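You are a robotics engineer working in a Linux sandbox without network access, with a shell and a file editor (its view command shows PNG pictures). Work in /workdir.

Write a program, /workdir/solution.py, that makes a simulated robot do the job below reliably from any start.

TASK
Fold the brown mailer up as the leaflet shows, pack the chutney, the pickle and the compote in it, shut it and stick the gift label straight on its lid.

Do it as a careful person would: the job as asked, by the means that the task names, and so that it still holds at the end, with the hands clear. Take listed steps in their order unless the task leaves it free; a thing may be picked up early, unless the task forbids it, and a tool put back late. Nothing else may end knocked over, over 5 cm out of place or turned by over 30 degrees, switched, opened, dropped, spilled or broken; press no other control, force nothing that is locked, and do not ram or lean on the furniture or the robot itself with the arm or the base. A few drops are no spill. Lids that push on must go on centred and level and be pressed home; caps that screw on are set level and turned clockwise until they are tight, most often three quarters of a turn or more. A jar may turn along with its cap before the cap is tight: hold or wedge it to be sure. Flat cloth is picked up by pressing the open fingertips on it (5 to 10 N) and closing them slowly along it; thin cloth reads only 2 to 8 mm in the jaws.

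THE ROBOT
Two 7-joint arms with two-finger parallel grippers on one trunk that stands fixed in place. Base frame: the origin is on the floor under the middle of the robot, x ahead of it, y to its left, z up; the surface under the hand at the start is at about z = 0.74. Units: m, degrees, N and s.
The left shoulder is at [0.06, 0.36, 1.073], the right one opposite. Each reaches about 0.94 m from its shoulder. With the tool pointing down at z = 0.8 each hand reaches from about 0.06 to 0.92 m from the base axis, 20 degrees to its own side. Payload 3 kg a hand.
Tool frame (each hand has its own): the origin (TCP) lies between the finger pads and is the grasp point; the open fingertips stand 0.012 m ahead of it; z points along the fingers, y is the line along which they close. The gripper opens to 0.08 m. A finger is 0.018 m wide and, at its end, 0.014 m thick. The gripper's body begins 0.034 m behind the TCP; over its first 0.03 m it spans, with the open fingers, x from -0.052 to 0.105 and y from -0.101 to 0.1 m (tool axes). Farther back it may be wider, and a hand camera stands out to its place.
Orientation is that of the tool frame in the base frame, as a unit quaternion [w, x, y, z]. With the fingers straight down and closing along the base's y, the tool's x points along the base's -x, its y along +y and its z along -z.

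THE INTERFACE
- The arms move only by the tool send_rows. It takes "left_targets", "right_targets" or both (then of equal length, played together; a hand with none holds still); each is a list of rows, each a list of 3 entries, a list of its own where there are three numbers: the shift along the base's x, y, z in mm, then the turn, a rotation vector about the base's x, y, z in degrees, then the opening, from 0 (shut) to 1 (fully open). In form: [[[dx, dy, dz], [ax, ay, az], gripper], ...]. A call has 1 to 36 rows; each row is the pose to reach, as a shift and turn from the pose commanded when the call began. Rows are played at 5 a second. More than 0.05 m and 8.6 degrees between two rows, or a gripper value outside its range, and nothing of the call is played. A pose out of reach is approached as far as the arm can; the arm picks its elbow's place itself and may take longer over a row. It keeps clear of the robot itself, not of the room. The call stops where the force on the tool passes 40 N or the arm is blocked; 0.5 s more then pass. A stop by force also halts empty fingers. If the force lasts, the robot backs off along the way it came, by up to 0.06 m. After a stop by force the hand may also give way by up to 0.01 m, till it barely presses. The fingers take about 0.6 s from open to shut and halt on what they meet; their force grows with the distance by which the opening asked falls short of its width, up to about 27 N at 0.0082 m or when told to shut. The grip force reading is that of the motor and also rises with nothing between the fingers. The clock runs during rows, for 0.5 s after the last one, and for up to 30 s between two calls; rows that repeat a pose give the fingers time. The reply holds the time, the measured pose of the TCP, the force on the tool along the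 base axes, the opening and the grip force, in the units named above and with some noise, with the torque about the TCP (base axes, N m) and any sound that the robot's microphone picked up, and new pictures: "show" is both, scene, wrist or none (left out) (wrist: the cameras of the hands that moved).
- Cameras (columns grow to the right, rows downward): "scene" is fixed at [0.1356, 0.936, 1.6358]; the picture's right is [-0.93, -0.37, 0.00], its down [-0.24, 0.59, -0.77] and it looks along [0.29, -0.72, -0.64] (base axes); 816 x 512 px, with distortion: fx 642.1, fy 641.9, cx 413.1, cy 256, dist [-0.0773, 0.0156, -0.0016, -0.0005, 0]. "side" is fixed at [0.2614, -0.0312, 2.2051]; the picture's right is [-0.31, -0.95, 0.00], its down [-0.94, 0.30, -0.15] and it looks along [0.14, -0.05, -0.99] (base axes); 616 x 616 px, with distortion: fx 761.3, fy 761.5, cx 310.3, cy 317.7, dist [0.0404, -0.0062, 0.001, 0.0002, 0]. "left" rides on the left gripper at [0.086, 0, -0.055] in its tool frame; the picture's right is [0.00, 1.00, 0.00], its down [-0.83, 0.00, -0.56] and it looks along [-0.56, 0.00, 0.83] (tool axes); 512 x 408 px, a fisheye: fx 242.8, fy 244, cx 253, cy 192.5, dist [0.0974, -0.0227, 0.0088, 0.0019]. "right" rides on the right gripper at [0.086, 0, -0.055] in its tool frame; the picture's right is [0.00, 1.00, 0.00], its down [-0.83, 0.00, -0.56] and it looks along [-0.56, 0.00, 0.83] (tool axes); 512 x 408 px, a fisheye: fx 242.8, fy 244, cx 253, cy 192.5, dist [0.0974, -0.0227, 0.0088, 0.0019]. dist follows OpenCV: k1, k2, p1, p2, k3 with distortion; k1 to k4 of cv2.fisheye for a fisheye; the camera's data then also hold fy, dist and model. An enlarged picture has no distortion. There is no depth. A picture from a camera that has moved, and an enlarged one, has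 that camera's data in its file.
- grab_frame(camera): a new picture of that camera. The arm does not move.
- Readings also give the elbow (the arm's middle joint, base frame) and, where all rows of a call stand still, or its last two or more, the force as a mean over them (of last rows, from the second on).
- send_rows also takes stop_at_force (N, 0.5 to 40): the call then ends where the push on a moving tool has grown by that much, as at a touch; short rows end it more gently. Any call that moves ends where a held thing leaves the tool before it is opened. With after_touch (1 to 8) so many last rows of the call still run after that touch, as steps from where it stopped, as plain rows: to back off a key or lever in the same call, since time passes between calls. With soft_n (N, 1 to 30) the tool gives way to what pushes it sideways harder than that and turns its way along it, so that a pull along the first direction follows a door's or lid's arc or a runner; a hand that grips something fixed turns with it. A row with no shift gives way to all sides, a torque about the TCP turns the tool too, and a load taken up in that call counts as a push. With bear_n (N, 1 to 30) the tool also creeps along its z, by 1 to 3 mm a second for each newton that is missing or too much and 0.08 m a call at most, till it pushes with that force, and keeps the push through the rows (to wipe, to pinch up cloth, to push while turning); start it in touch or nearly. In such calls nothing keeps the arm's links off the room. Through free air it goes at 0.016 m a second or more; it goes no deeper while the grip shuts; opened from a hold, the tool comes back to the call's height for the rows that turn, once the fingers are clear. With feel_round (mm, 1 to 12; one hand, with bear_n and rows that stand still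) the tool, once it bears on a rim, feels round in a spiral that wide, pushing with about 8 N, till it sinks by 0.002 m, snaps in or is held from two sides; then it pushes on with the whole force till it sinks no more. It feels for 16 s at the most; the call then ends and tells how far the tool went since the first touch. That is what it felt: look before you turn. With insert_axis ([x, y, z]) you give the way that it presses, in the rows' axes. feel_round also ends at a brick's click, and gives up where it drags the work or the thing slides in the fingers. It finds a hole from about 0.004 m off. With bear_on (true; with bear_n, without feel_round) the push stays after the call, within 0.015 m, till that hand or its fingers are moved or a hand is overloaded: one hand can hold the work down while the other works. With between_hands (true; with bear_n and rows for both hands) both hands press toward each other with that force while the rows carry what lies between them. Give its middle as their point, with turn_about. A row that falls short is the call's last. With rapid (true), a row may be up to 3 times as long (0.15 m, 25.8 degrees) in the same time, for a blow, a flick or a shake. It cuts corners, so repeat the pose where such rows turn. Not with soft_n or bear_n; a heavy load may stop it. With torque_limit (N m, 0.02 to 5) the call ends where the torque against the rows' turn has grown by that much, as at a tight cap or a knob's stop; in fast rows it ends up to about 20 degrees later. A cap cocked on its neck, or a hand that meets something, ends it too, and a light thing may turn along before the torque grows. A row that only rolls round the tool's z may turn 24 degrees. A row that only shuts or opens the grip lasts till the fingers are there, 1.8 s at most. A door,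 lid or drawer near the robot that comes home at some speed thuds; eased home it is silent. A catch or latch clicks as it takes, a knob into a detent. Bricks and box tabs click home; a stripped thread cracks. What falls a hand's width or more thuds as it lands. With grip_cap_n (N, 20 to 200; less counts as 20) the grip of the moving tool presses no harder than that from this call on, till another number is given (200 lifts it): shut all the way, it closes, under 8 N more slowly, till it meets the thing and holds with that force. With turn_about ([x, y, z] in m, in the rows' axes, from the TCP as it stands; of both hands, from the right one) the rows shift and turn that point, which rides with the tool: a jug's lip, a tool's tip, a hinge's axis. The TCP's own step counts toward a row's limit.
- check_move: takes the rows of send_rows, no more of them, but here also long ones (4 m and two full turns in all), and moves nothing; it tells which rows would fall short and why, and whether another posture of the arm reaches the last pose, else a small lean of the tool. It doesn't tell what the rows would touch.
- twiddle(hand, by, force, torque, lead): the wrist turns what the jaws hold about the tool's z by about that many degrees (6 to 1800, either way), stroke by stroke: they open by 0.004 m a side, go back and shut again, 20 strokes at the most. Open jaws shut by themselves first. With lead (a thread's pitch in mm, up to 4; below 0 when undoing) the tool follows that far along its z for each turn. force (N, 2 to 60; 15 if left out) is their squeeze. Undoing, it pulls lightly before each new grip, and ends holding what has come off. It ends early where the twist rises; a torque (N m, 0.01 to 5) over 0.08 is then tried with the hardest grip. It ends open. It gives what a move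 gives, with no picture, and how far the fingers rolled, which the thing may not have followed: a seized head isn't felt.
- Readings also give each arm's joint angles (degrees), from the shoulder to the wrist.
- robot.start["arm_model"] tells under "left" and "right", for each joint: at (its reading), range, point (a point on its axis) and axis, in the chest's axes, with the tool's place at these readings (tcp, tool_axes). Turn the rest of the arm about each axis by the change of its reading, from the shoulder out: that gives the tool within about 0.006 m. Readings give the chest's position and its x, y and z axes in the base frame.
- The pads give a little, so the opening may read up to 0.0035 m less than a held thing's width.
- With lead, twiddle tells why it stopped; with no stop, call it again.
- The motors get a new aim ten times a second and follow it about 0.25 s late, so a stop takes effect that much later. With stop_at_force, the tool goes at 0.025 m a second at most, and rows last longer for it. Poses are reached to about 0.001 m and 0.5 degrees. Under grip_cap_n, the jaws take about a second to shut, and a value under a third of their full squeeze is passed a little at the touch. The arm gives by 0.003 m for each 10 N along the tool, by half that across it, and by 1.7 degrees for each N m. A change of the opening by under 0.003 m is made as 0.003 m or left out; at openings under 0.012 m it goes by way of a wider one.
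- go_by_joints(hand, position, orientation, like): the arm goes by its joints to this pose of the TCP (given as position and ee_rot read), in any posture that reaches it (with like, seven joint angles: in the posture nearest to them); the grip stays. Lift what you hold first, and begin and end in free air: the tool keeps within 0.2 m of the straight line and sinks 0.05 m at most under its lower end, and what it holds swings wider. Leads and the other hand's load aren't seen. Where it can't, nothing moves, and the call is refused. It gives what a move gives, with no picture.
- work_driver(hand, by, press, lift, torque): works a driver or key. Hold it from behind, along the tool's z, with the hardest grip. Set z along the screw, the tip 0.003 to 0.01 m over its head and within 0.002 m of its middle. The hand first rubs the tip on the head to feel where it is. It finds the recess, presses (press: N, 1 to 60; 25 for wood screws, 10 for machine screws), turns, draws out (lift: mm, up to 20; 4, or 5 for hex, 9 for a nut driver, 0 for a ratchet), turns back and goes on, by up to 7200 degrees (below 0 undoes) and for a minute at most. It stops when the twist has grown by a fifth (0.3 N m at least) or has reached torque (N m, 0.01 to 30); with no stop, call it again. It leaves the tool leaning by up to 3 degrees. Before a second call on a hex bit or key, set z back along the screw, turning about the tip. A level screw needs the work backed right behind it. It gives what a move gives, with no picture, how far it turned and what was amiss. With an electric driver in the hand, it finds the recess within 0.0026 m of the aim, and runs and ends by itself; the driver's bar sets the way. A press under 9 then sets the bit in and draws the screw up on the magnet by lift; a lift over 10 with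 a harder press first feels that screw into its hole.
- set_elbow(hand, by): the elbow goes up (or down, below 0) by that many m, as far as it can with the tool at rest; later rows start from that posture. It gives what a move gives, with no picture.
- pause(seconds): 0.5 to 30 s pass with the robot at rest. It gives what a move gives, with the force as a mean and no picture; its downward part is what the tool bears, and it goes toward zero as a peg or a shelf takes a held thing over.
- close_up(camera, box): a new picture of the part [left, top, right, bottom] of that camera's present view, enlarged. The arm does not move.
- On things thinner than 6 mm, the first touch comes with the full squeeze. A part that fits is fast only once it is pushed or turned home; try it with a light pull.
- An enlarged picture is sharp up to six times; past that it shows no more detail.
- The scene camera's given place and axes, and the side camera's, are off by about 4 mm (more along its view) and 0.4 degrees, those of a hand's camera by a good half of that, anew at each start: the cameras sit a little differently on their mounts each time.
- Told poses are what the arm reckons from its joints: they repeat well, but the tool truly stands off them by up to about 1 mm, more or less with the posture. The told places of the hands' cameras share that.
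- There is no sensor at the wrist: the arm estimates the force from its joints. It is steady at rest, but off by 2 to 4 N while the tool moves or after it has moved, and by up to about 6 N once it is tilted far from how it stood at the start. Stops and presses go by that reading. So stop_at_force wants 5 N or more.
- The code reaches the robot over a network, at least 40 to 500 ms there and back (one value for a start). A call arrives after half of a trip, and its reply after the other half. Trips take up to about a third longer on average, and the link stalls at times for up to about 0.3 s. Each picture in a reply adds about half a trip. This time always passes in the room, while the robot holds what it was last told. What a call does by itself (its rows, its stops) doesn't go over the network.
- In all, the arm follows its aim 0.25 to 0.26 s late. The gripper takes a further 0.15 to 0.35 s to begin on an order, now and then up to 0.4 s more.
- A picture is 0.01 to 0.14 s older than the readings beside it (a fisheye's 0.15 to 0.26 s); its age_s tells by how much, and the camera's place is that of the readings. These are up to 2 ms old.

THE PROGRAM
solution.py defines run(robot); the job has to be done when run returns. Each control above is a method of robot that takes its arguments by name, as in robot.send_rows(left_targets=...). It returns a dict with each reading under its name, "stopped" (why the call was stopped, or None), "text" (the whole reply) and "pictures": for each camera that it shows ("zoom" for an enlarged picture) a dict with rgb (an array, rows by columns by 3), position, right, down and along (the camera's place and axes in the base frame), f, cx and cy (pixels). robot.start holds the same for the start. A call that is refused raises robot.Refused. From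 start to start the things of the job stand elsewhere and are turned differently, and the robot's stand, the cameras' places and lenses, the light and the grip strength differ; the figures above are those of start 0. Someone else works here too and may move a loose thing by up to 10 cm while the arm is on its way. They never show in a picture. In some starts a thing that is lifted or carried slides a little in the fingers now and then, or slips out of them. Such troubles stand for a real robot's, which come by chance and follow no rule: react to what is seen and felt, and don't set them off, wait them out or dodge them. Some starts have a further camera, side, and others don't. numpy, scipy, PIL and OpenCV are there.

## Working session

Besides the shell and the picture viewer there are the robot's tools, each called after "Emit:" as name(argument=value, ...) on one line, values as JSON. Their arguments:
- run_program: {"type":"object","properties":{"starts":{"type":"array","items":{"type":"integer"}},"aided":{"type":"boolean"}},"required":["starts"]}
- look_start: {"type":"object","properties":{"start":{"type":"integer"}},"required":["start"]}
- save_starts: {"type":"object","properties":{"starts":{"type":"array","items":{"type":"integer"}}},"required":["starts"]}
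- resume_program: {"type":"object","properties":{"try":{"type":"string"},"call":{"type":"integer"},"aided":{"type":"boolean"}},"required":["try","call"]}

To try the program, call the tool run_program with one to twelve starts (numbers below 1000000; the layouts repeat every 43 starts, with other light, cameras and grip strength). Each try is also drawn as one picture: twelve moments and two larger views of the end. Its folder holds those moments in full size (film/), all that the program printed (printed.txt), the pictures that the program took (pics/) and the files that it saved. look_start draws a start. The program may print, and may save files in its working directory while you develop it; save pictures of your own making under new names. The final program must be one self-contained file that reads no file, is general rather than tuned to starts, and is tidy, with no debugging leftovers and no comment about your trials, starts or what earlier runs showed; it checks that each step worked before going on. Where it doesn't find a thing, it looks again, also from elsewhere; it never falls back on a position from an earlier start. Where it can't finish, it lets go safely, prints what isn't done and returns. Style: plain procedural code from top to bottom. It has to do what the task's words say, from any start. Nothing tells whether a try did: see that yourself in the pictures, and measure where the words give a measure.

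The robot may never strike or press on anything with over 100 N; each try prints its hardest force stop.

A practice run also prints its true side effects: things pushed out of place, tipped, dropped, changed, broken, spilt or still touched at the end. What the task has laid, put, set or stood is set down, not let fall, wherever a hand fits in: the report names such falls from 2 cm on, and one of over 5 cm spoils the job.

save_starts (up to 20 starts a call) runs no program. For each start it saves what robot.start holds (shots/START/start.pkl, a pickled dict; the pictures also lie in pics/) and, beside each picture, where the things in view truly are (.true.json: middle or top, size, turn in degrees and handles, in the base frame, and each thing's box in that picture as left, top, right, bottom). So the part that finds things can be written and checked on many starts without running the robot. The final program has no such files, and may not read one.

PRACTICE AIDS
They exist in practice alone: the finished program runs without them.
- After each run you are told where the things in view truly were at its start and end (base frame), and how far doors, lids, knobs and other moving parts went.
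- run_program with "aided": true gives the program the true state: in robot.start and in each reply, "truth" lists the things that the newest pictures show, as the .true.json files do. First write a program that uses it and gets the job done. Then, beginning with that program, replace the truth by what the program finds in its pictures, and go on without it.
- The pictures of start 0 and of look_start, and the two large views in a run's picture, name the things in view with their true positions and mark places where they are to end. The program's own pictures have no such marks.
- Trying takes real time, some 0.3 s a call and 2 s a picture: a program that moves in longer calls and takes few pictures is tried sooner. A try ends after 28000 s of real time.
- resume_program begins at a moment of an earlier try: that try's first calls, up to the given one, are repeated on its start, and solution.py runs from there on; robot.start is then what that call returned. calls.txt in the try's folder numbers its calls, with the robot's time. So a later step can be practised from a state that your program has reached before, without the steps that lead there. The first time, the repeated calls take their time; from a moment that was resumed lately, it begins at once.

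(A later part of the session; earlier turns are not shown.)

```bash
cd /workdir; wc -l src/*.py
```

```text
  119 src/dbg.py
   75 src/p0_base.py
   68 src/p1_model.py
  155 src/p2_vision.py
   58 src/p2b_things.py
  253 src/p3_robot.py
  156 src/p4_place.py
  127 src/p5_clear.py
  294 src/p6_fold.py
  190 src/p7_pack.py
  121 src/p8_label.py
   16 src/p9_run.py
   14 src/x_drag.py
   21 src/x_label.py
    4 src/x_latch.py
   16 src/x_scan.py
   18 src/x_survey.py
 1705 total
```

```bash
cd /workdir; cat src/p6_fold.py
```

```text
# ---------------------------------------------------------------- folding the tray

def finger_pose(hand, x, y, z, opening, lean=0, finger=1):
    """Put the inner face of the outer (1) or inner (-1) fingertip at a point; y and lean count outward."""
    side = SIDE[hand]
    return pose_at((x, side * y, z), rx(-side * lean) @ DOWN, opening, (0, finger * side * opening / 2, 12))


def underside(angle, length):
    """A point on the underside of a raised flap, outward and upward from its crease."""
    return vec(0, 1.5) + length * along(angle) + 1.5 * along(angle - 90)


def hold_flat(hand):
    """Keep the blank pressed down with both open fingertips; they are set anew if it has moved."""
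    side = SIDE[hand]
    y, lean = (160, 18) if S['folds'][hand + ' inner'] > 10 else (215, 12)
    for _ in range(4):
        pose = pose_at((0, side * y, 3), rx(-side * lean) @ rz(-90 * side) @ DOWN, 80)
        if np.linalg.norm(S[hand][0] - pose[0]) < 13:
            press_down(hand, 26)
            return
        hover(OTHER[hand], finger_pose(OTHER[hand], 0, 200, 135, 80, finger=0))
        hover(hand, pose)
        move(hand, shifted(pose, (0, 0, 7)))
        touch_down(hand, pose, 26)
        observe([OTHER[hand]])
    raise RuntimeError('the blank could not be held down')


def lift_flap(hand, x, crease, length, bite):
    """Raise a flat flap by friction: a pad pushes on its edge and carries that up along its arc."""
    def pad(out, up, lean=3.5):
        return finger_pose(hand, x, crease + out, up, 80, lean)

    hover(hand, pad(length + 8, 7))
    move(hand, pad(length + 8, 7))
    if move(hand, pad(length + 6, 0.2), pad(length - bite, 0.2), speed=25):
        arc = [pad(*((length - bite) * along(angle) + (0, 0.2))) for angle in range(6, 67, 6)]
        move(hand, *arc, pad(*(length * along(66) + 6)), pad(length + 6, length * sin(66), 10))


def bend_flap(hand, x, crease, length, farthest, last_lean, last_opening):
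    """Get a finger behind a raised flap and lay the flap over, so that it stays bent."""
    def pad(point, lean=20, opening=80):
        return finger_pose(hand, x, crease + point[0], point[1], opening, lean)

    def over(angle):
        return pad(underside(angle, np.interp(angle, (70, 110), (length - 12, 50))),
                   np.interp(angle, (70, 130), (20, last_lean)), np.interp(angle, (90, 130), (80, last_opening)))

    hover(hand, pad((length + 10, 9)))
    move(hand, pad((length + 10, 9)))
    scoop = [pad(underside(angle, length) - np.interp(angle, (20, 65), (17, 12)) * along(70))
             for angle in np.arange(20, 66, 7.5)]
    if move(hand, *scoop, *map(over, [*range(75, farthest - 8, 10), farthest - 6, farthest - 3, farthest]), dwell=1):
        move(hand, *map(over, range(farthest - 10, 70, -12)), pad((40, 60)))


def inspect(hand, x, y, **expected):
    """Look down on the mailer from above a point; the folds named should have come to these angles."""
    hover(hand, finger_pose(hand, x, y, 135, 80, finger=0))
    S['folds'].update(expected)
    observe([hand], *expected)


def crease_flaps(hand):
    """Stand this side's ears up and start its inner wall, while the other hand holds the blank."""
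    for name, x, crease, length, enough in ((hand + ' back ear', 92, 105, 62, 80),
                                            (hand + ' front ear', -92, 105, 62, 80),
                                            (hand + ' inner', 0, 184.5, 66, 18)):
        for attempt in range(6):
            hold_flat(OTHER[hand])
            if S['folds'][name] < 18:
                lift_flap(hand, x, crease, length, 4 + attempt % 3)
                inspect(hand, max(x, -40), crease + 40, **{name: 29})
            else:
                bend_flap(hand, x, crease, length, 176, 12, 30)
                inspect(hand, max(x, -40), crease + 60, **{name: 91})
            if S['folds'][name] > enough:
                break
        else:
            raise RuntimeError(f'the {name} flap could not be creased')


def ear_pose(hand, way, wall, lean, opening, away=0):
    """Pinch pose on an upright ear of the back (way 1) or front (-1) wall, which is raised by `wall`."""
    out, up = vec(66.5, 1.5) + 50 * along(wall) + 42 * along(wall + 90) + away * along(90 - lean)
    return pose_at((way * out, SIDE[hand] * 105, up), ry(way * lean) @ DOWN, opening, (0, 0, 0))


def raise_wall(hand, name, lean, sweep, keep=False):
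    """Pinch the wall's ear and turn with it. Unless told to keep it, ease it back and let go."""
    way, start = (1 if name == 'back' else -1), S['folds'][name]

    def pinch(wall, opening=0, away=0):
        return ear_pose(hand, way, wall, lean - (wall - start), opening, away)

    hover(hand, pinch(start, 40, 35))
    move(hand, pinch(start, 40, 35), pinch(start, 40))
    set_jaws(hand, 0, 4)
    raised = gap(hand) > 1.2 and move(hand, *map(pinch, np.linspace(start, start + sweep, 9)[1:]))
    if raised and keep:
        return True
    if raised:
        move(hand, *map(pinch, np.linspace(start + sweep, 0.565 * (start + sweep) - 6, 5)[1:]))
    set_jaws(hand, 40, 2)
    move(hand, (S[hand][0] - 45 * S[hand][1][:, 2], S[hand][1], 40))
    return False


def crease_front_wall():
    """Bend the front wall up in strokes till it stays high enough for a finger to drag it."""
    for _ in range(5):
        hold_flat('left')
        start = S['folds']['front']
        sweep = min(87 - start, 64)
        raise_wall('right', 'front', sweep - 52, sweep)
        inspect('right', -40, 175, front=0.565 * (start + sweep) - 9)
        if S['folds']['front'] > 33:
            return
    raise RuntimeError('the front wall could not be creased')


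def stand_back_wall():
    """Raise the back wall in strokes, as the hand can turn only so far; the last one keeps hold."""
    for _ in range(6):
        hold_flat('right')
        start = S['folds']['back']
        if start < 22:
            raise_wall('left', 'back', 50 + start / 8, 56)
        elif raise_wall('left', 'back', 56, 95 - start, keep=True):
            S['folds']['back'] = 91
            return
        hover('left', finger_pose('left', 20, 280, 135, 80, finger=0))
        S['folds']['back'] = 0.565 * (start + 52) - 12
        observe(HANDS, 'back')
    raise RuntimeError('the back wall could not be raised')


def prong_pose(x, z, opening=55):
    """The right hand's fingers lie across the right ears; (x, z) is the front finger's lower inner edge."""
    return pose_at((x, -105, z), rx(78) @ rz(-90) @ DOWN, opening, (-9.5, -opening / 2, 3))


def front_ear_top(wall):
    """Where a finger lying on the front ear's upper corner touches it."""
    def edge(part):
        out, up = (64 - 13.5 * part) * along(wall) + (37.5 + 24.5 * part) * along(wall + 90)
        return vec(-66.5 - out, 1.5 + up)

    return edge(0.32) if wall < 61 else edge(0) + (9, 0)


def hold_both_walls():
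    """Drag the front wall up by its ear with one finger; the other finger lands on the back ear."""
    inspect('right', -40, 200, front=S['folds']['front'])
    start = S['folds']['front']
    above = prong_pose(*front_ear_top(start) + (0, 25))
    go_by_joints('right', shifted(above, (0, -70, 110)), 10)
    move('right', shifted(above, (0, 0, 30)), above)
    move('right', prong_pose(*front_ear_top(start) - (0, 5.5)), speed=30)
    move('right', *(prong_pose(*front_ear_top(wall) - (0, 5.5)) for wall in np.linspace(start, 90, 9)[1:]), speed=60)
    move('right', prong_pose(*front_ear_top(90) + (5, -6.5), 47), dwell=3)
    set_jaws('left', 40)
    move('left', shifted(S['left'], (0, 0, 35)), pose_at((-5, 125, 120), DOWN, 40))
    inspect('left', -20, 270, front=91, back=91)
    if min(S['folds']['front'], S['folds']['back']) < 85:
        raise RuntimeError('the front and back walls do not stay up')


def side_wall_point(outer, inner, length):
    """A point on the inner wall, given the directions of the outer and the inner wall."""
    return (vec(108.5, 1.5) + 69 * along(outer) + 7 * along(outer + 0.13 * (inner - outer))
            + length * along(inner))


def raise_side_wall(hand):
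    """Pinch the upright inner wall and carry it up, which creases the outer wall."""
    def pinch(outer, opening=0):
        lean = np.interp(outer, (0, 40), (4, -10))
        return finger_pose(hand, 0, *side_wall_point(outer, 90 - lean, 44), opening, lean, 0)

    hover(hand, pinch(0, 50))
    move(hand, pinch(0, 50))
    set_jaws(hand, 0, 4)
    if gap(hand) > 1.2:
        move(hand, *map(pinch, [*np.linspace(0, 88, 8)[1:], 75, 60, 45]))
    set_jaws(hand, 50, 2)


def roll_in(hand):
    """With one finger behind the inner wall and one on the ridge, roll the wall over the ears."""
    def behind(outer, inner, length):
        return side_wall_point(outer, inner, length) + 1.5 * along(inner - 90)

    def claw(outer, inner, length):
        point = behind(outer, inner, length)
        span = vec(108.5, 0) + underside(outer, 73) - point
        lean = max(0, np.degrees(np.arcsin(10 / np.linalg.norm(span)) - np.arctan2(span[1], span[0])))
        return finger_pose(hand, 0, *point, span @ along(-lean), lean, -1)

    ready = finger_pose(hand, 0, 195, 100, 66, 40, -1)
    hover(hand, ready)
    return (move(hand, ready, *(finger_pose(hand, 0, *behind(44, inner, 50), 66, 40, -1)
                                for inner in (100, 115, 130, 146)), claw(48, 148, 48), dwell=2)
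            and move(hand, claw(65, 158, 48), claw(80, 170, 48), claw(88, 185, 48))
            and move(hand, claw(90, 205, 46), claw(90, 225, 46), claw(90, 243, 50), speed=60))


def latch(hand):
    """Press the ridge down with the palm while a finger draws the tabs along the base into their slots."""
    def astride(y, z, opening):
        return finger_pose(hand, 0, y, z, opening, finger=0)

    S['clicks'] = 0
    move(hand, astride(99, 34, 22), astride(100, 34, 18), astride(101, 34, 14), speed=15, dwell=3)
    set_jaws(hand, 60, 2)
    move(hand, astride(124, 33, 60), astride(124, 28, 60), astride(120, 24, 54), astride(116, 21, 46), speed=25)
    opening = 40
    for y, strength in ((116, 2.3), (115, 4.5), (114, 7)):
        while S['clicks'] < 2 and opening > 12 and gap(hand) < S[hand][2] + strength:
            opening -= 4
            move(hand, astride(y, 21.5, opening), dwell=2)
        move(hand, astride(y, 16.5, opening), speed=12, dwell=1)
        if S['clicks'] < 2:  # the pull itself jams the wall against the ears
            opening = gap(hand) + 2
            move(hand, astride(y, 16.5, opening), astride(y, 15.5, opening), speed=12, dwell=2)
        if S['clicks'] > 1:
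            break
    move(hand, astride(tip_of(hand)[1] * SIDE[hand], 31, 44), dwell=2)
    rise(hand, 80)
    return S['clicks'] > 1


def fold_side(hand):
    """Crease the side's inner and outer wall, roll them over the ears and latch them."""
    outer, ridge, inner = (hand + ' ' + name for name in ('outer', 'ridge', 'inner'))
    for _ in range(8):
        if S['folds'][outer] > 30:
            latched = roll_in(hand) and latch(hand)
            S['folds'].update({ridge: 90, inner: 90} if latched else {ridge: 34, inner: 76})
            inspect(hand, -20, 270, **{outer: 90 if latched else 51})
            if S['folds'][outer] > 84:
                S['locked'] += [outer, ridge, inner, hand + ' front ear', hand + ' back ear', 'front', 'back']
                S['folds'].update(dict.fromkeys(S['locked'], 90))
                return
        elif S['folds'][inner] > 50:
            raise_side_wall(hand)
            S['folds'][inner] = 55
            inspect(hand, -20, 270, **{outer: 37})
        else:
            bend_flap(hand, 0, 184.5, 66, 150, 25, 80)
            inspect(hand, -20, 270, **{inner: 72})
    raise RuntimeError(f'the {hand} wall did not latch')


def hold_left_ridge():
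    def palm(y, z):
        return pose_at((0, y, z), rx(-12) @ DOWN, 80, (0, -30, -35))

    go_by_joints('left', palm(107, 200), 35)
    move('left', palm(107, 82))
    move('left', palm(114, 76), speed=25)
    touch_down('left', palm(114, 72), 14)


def crease_blank():
    for hand in HANDS:
        crease_flaps(hand)
    crease_front_wall()


def stand_walls():
    stand_back_wall()
    hold_both_walls()


def fold_left():
    fold_side('left')
    move('right', shifted(S['right'], (0, 0, 15), 60), shifted(S['right'], (0, -70, 130), 60))
    go_by_joints('right', finger_pose('right', -20, 270, 170, 80, finger=0),
                 later=finger_pose('right', 0, *side_wall_point(88, 100, 44), 0, -10, 0))
    observe(['right'])


def fold_right():
    hold_left_ridge()
    observe(['right'])
    fold_side('right')
    move('left', shifted(S['left'], (0, -7, 12)))
    inspect('left', -20, 270)
```

```bash
cd /workdir; cat src/p0_base.py src/p3_robot.py; cat src/x_latch.py; cat tools/last.sh
```

```text
"""Fold the mailer, pack three jars in it, shut it and stick the gift label on its lid.

Lengths are in mm and angles in degrees. The box frame has its origin on the table under the
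middle of the mailer's base, with x toward the lid and y to the left. A hand's pose is a
tuple (TCP position, rotation matrix, opening) in the robot's base frame.
"""
import re

import cv2
import numpy as np
from scipy.optimize import least_squares
from scipy.spatial.transform import Rotation

TABLE = 740.0
HANDS = ('left', 'right')
SIDE = {'left': 1, 'right': -1}
OTHER = {'left': 'right', 'right': 'left'}
DOWN = np.diag([-1.0, 1.0, -1.0])  # fingers down, closing along y, camera on the robot's side
S = {}  # what the program knows: last readings, commanded poses, the mailer's place and folds


# ---------------------------------------------------------------- geometry

def vec(*values):
    return np.array(values, float)


def sin(angle):
    return np.sin(np.radians(angle))


def cos(angle):
    return np.cos(np.radians(angle))


def along(angle):
    return vec(cos(angle), sin(angle))


def turn(rotation_vector):
    return cv2.Rodrigues(np.radians(np.array(rotation_vector, float)))[0]


def rx(angle):
    return turn((angle, 0, 0))


def ry(angle):
    return turn((0, angle, 0))


def rz(angle):
    return turn((0, 0, angle))


def turn_between(first, second):
    return np.degrees(Rotation.from_matrix(second @ first.T).as_rotvec())


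def to_world(points, place=None):
    x, y, yaw = S['place'] if place is None else place
    return np.array(points, float) @ rz(yaw).T + (x, y, TABLE)


def to_box(points, place=None):
    x, y, yaw = S['place'] if place is None else place
    return (np.array(points, float) - (x, y, TABLE)) @ rz(yaw)


def pose_at(point, rotation=DOWN, opening=0, tip=(0, 0, 12)):
    """The pose that puts the tool's point `tip` on a point of the box frame."""
    rotation = rz(S['place'][2]) @ rotation
    return to_world(point) - rotation @ vec(*tip), rotation, opening


# ---------------------------------------------------------------- moving the arms

def command(name, **arguments):
    reply = getattr(S['robot'], name)(**arguments)
    if 'left_position' in reply:
        S['last'] = reply
    S['clicks'] += sum(line.count('click') for line in reply['text'].split('\n') if line.startswith('heard'))
    return reply


def measured(hand):
    w, x, y, z = S['last'][hand + '_ee_rot']
    return np.array(S['last'][hand + '_position']) * 1000, Rotation.from_quat([x, y, z, w]).as_matrix()


def adopt_measured(hand):
    S[hand] = (*measured(hand), S[hand][2])


def force(hand):
    return np.array(S['last'][hand + '_contact_force']) @ rz(S['place'][2])


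def gap(hand):
    return S['last'][hand + '_opening'] * 1000


def tip_of(hand, tip=(0, 0, 12)):
    position, rotation = measured(hand)
    return to_box(position + rotation @ vec(*tip))


def shifted(pose, shift=(0, 0, 0), opening=None):
    """The pose moved along the box's axes, maybe with another opening."""
    return pose[0] + rz(S['place'][2]) @ vec(*shift), pose[1], pose[2] if opening is None else opening


def blend(first, second, part):
    return (first[0] + (second[0] - first[0]) * part, turn(turn_between(first[1], second[1]) * part) @ first[1],
            first[2] + (second[2] - first[2]) * part)


def as_rows(hand, poses):
    return [[(position - S[hand][0]).tolist(), turn_between(S[hand][1], rotation).tolist(),
             float(np.clip(opening / 80, 0, 1))] for position, rotation, opening in poses]


def timed(paths, speed):
    """Each hand's poses at five a second along its path."""
    rows = {hand: [] for hand in paths}
    for legs in zip(*(zip([S[hand]] + path, path) for hand, path in paths.items())):
        seconds = max(max(np.linalg.norm(b[0] - a[0]) / speed, np.linalg.norm(turn_between(a[1], b[1])) / 40)
                      for a, b in legs)
        count = max(int(np.ceil(seconds * 5 - 1e-6)), 1)
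        for hand, (a, b) in zip(paths, legs):
            rows[hand] += [blend(a, b, (i + 1) / count) for i in range(count)]
    return rows


def play(rows):
    """Send the rows. If they are cut short, gives the hand at fault and the rows that are left."""
    while any(rows.values()):
        chunk = {hand: poses[:36] for hand, poses in rows.items()}
        reply = command('send_rows', **{hand + '_targets': as_rows(hand, poses) for hand, poses in chunk.items()})
        S.update({hand: poses[-1] for hand, poses in chunk.items()})
        if reply['stopped']:  # the measured pose then counts as the commanded one, for both hands
            for hand in HANDS:
                adopt_measured(hand)
            stop = re.search(r'row (\d+) \((left|right) hand\)', reply['stopped'])
            row, hand = (int(stop[1]), stop[2]) if stop else (1, next(iter(rows)))
            return hand, {hand: poses[row - 1:] for hand, poses in rows.items()}
        short = re.findall(r'^(left|right).*out of reach', reply['text'], re.MULTILINE)
        for hand in short:
            adopt_measured(hand)
        if short:
            return short[0], {}
        rows = {hand: poses[36:] for hand, poses in rows.items()}
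    return None, {}


def move_both(paths, speed=150, dwell=0):
    """Play equally long lists of poses, one list a hand. True unless a moving hand stopped or fell short.

    A jolt on the hand that rests on the work stops both and slackens its hold; both are then taken up again.
    """
    resting = {hand: S[hand] for hand in HANDS if hand not in paths}
    paths = {hand: path + path[-1:] * dwell for hand, path in paths.items()}
    for _ in range(3):
        at_fault, paths = play(timed(paths, speed))
        for hand, pose in resting.items():
            if np.linalg.norm(S[hand][0] - pose[0]) > 1.5:
                play(timed({hand: [pose]}, 15))
        if at_fault not in resting:
            break
    return at_fault is None


def move(hand, *poses, **options):
    return move_both({hand: list(poses)}, **options)


def rise(hand, height=90):
    return move(hand, shifted(S[hand], (0, 0, height)))


def set_jaws(hand, opening, dwell=3):
    return move(hand, shifted(S[hand], opening=opening), dwell=dwell)


def arm_chain(hand, angles):
    """The TCP's position and rotation, and a point on each joint's axis, for these joint angles."""
    model = S['arm_model'][hand]
    rotation, shift = np.array(S['last']['chest axes']).T, np.array(S['last']['chest position']) * 1000
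    joints = []
    for axis, point, change in zip(model['axis'], np.array(model['point']) * 1000, np.array(angles) - model['at']):
        joints.append(rotation @ point + shift)
        bend = turn(np.array(axis) * change)
        rotation, shift = rotation @ bend, shift + rotation @ (point - bend @ point)
    return rotation @ np.array(model['tcp']) * 1000 + shift, rotation @ np.array(model['tool_axes']).T, joints


def from_shoulder(hand, points):
    """Level distance from the hand's shoulder to points of the world."""
    return np.linalg.norm(np.array(points)[..., :2] - S['shoulder'][hand], axis=-1)


def swivel(hand, joints):
    """How far the elbow is swung outward from the upright plane through shoulder and wrist."""
    line, elbow = joints[5] - joints[1], joints[3] - joints[1]
    level = np.cross((0, 0, 1), line)
    upward = np.cross(line, level) / np.linalg.norm(line)
    return SIDE[hand] * np.degrees(np.arctan2(elbow @ level, elbow @ upward))


def solve_arm(hand, pose, elbow):
    """Joint angles for a pose, clear of their ends and with the elbow swung out by about `elbow`, and their cost."""
    low, high = np.array(S['arm_model'][hand]['range']).T

    def misses(angles):
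        position, rotation, joints = arm_chain(hand, angles)
        return np.r_[position - pose[0], 3 * turn_between(pose[1], rotation), 0.1 * (swivel(hand, joints) - elbow),
                     0.3 * np.maximum(18 - np.minimum(angles - low, high - angles), 0)]

    postures = [least_squares(misses, vec(0, 25, -10 * SIDE[hand], 130, 0, 25, roll), bounds=(low + 2, high - 2),
                              max_nfev=60) for roll in (-135, -45, 45)]
    best = min(postures, key=lambda posture: round(posture.cost, 1))
    return best.x, best.cost


def go_by_joints(hand, pose, elbow=20, later=None):
    """Go to a pose in free air, in a posture that leaves the arm room to move on, maybe to a later pose."""
    x, y, z, w = Rotation.from_matrix(pose[1]).as_quat()
    try:
        command('go_by_joints', hand=hand, position=(pose[0] / 1000).tolist(), orientation=[w, x, y, z],
                like=solve_arm(hand, later or pose, elbow)[0].tolist())
        S[hand] = (pose[0], pose[1], S[hand][2])
    except S['robot'].Refused:
        move(hand, pose)


def in_reach(hand, poses):
    return 'every row is in reach' in command('check_move', **{hand + '_targets': as_rows(hand, poses)})['text']


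def look(*hands):
    """Fresh views from the hands' cameras, taken once the arms are at rest."""
    command('pause', seconds=0.5)
    return [make_view(hand, command('grab_frame', camera=hand)['pictures'][hand]) for hand in hands]


def raise_elbow(hand):
    """Rows can let the elbow sink toward the robot's middle or far out; this brings it back up."""
    if not -20 < swivel(hand, arm_chain(hand, S['last'][hand + '_joint angles'])[2]) < 60:
        command('set_elbow', hand=hand, by=0.3)


def hover(hand, pose, height=140):
    """Go up, then across to above the pose, with the TCP at least this high over the table."""
    position, rotation, opening = S[hand]
    level = max(TABLE + height, pose[0][2])
    above = vec(*pose[0][:2], level), pose[1], pose[2]
    move(hand, (vec(*position[:2], max(level, position[2])), rotation, opening), above, speed=220)
    raise_elbow(hand)
    if np.linalg.norm(S[hand][0] - above[0]) > 35 and not move(hand, above):
        go_by_joints(hand, above)


def press_down(hand, newtons):
    """Lower the hand till it bears on what is under it with this force."""
    for _ in range(6):
        missing = newtons - (force(hand)[2] - S['unloaded'][hand])
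        if abs(missing) < 3:
            return
        move(hand, shifted(S[hand], (0, 0, -np.clip(missing / 3.2, -5, 5))), speed=12)


def touch_down(hand, pose, newtons):
    """From just above a surface, bear on it at this pose."""
    S['unloaded'][hand] = force(hand)[2]
    move(hand, shifted(pose, (0, 0, -newtons / 5)), speed=15)
    press_down(hand, newtons)


def observe(hands, *doubtful):
    """Look at the mailer and update its place and folds; those named may be far from what was expected.

    If the model fits badly, the mailer is searched for, and the first hand looks again from higher up.
    """
    slack = {name: 3 for name, angle in S['folds'].items() if angle > 3}
    slack.update({name: 0.7 for name in S['locked']}, **dict.fromkeys(doubtful, 8))
    expected, fits = (S['place'], S['folds']), []
    for attempt in range(4):
        if attempt > 1:
            rise(hands[0], 40)
        views = look(*hands)
        S['place'], S['folds'] = expected[0], dict(expected[1])
        if attempt % 2:
            S['place'] = search_mailer(views, 120, 30)
        if doubtful:
            S['place'] = fit_mailer(views, slack)[0]
        for name in doubtful:
            S['folds'][name] = scan_fold(views, name)
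        place, folds, _, count, share = fit_mailer(views, slack)
        fits.append((share * (count > 25), place, folds))
        if fits[-1][0] > 0.8:
            break
    share, S['place'], S['folds'] = max(fits, key=lambda fit: fit[0])
    if share < 0.6:
        raise RuntimeError('the mailer is lost from sight')


def let_go():
    """Lower what a hand still carries till it rests, then open both hands and draw them clear."""
    hand = S['carrier']
    if hand:
        lowered = shifted(S[hand], (0, 0, TABLE + 40 - S[hand][0][2]))
        command('send_rows', stop_at_force=8, **{hand + '_targets': as_rows(hand, timed({hand: [lowered]}, 60)[hand])})
    for hand in HANDS:
        adopt_measured(hand)
    for hand in HANDS:
        set_jaws(hand, min(gap(hand) + 25, 80))
        move(hand, (S[hand][0] - 60 * S[hand][1][:, 2], *S[hand][1:]))
        rise(hand)


def start_up(robot):
    S.update(robot=robot, last=robot.start, arm_model=robot.start['arm_model'], place=vec(500, 0, 0),
             folds=dict.fromkeys(PANELS, 0.0), mount={hand: np.zeros(6) for hand in HANDS}, white={},
             unloaded={}, locked=[], clicks=0, carrier=None)
    S.update({hand: (*measured(hand), gap(hand)) for hand in HANDS})
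    S['shoulder'] = {hand: arm_chain(hand, S['arm_model'][hand]['at'])[2][1][:2] for hand in HANDS}


def run(robot):
    restore_at(robot,'090_start5',251,'right'); S['folds'].update({'left outer':37,'left inner':55})
    roll_in('left'); D['wall']='left'; wall_state('','left')
    latch('left')
#!/bin/bash
d=$(ls -d /workdir/runs/* | tail -1); basename $d
sed 's/out of reach, approached as far as the arm can://; s/the force on the tool passed its limit//; s/(the readings.*//; s/; the commanded.*//; s/stopped in //; s/  */ /g; s/\. / /g; s/\.\]/]/g; s/\[ /[/g' $d/log.txt | grep -v "^ mv" | cut -c1-${1:-150}; date
```

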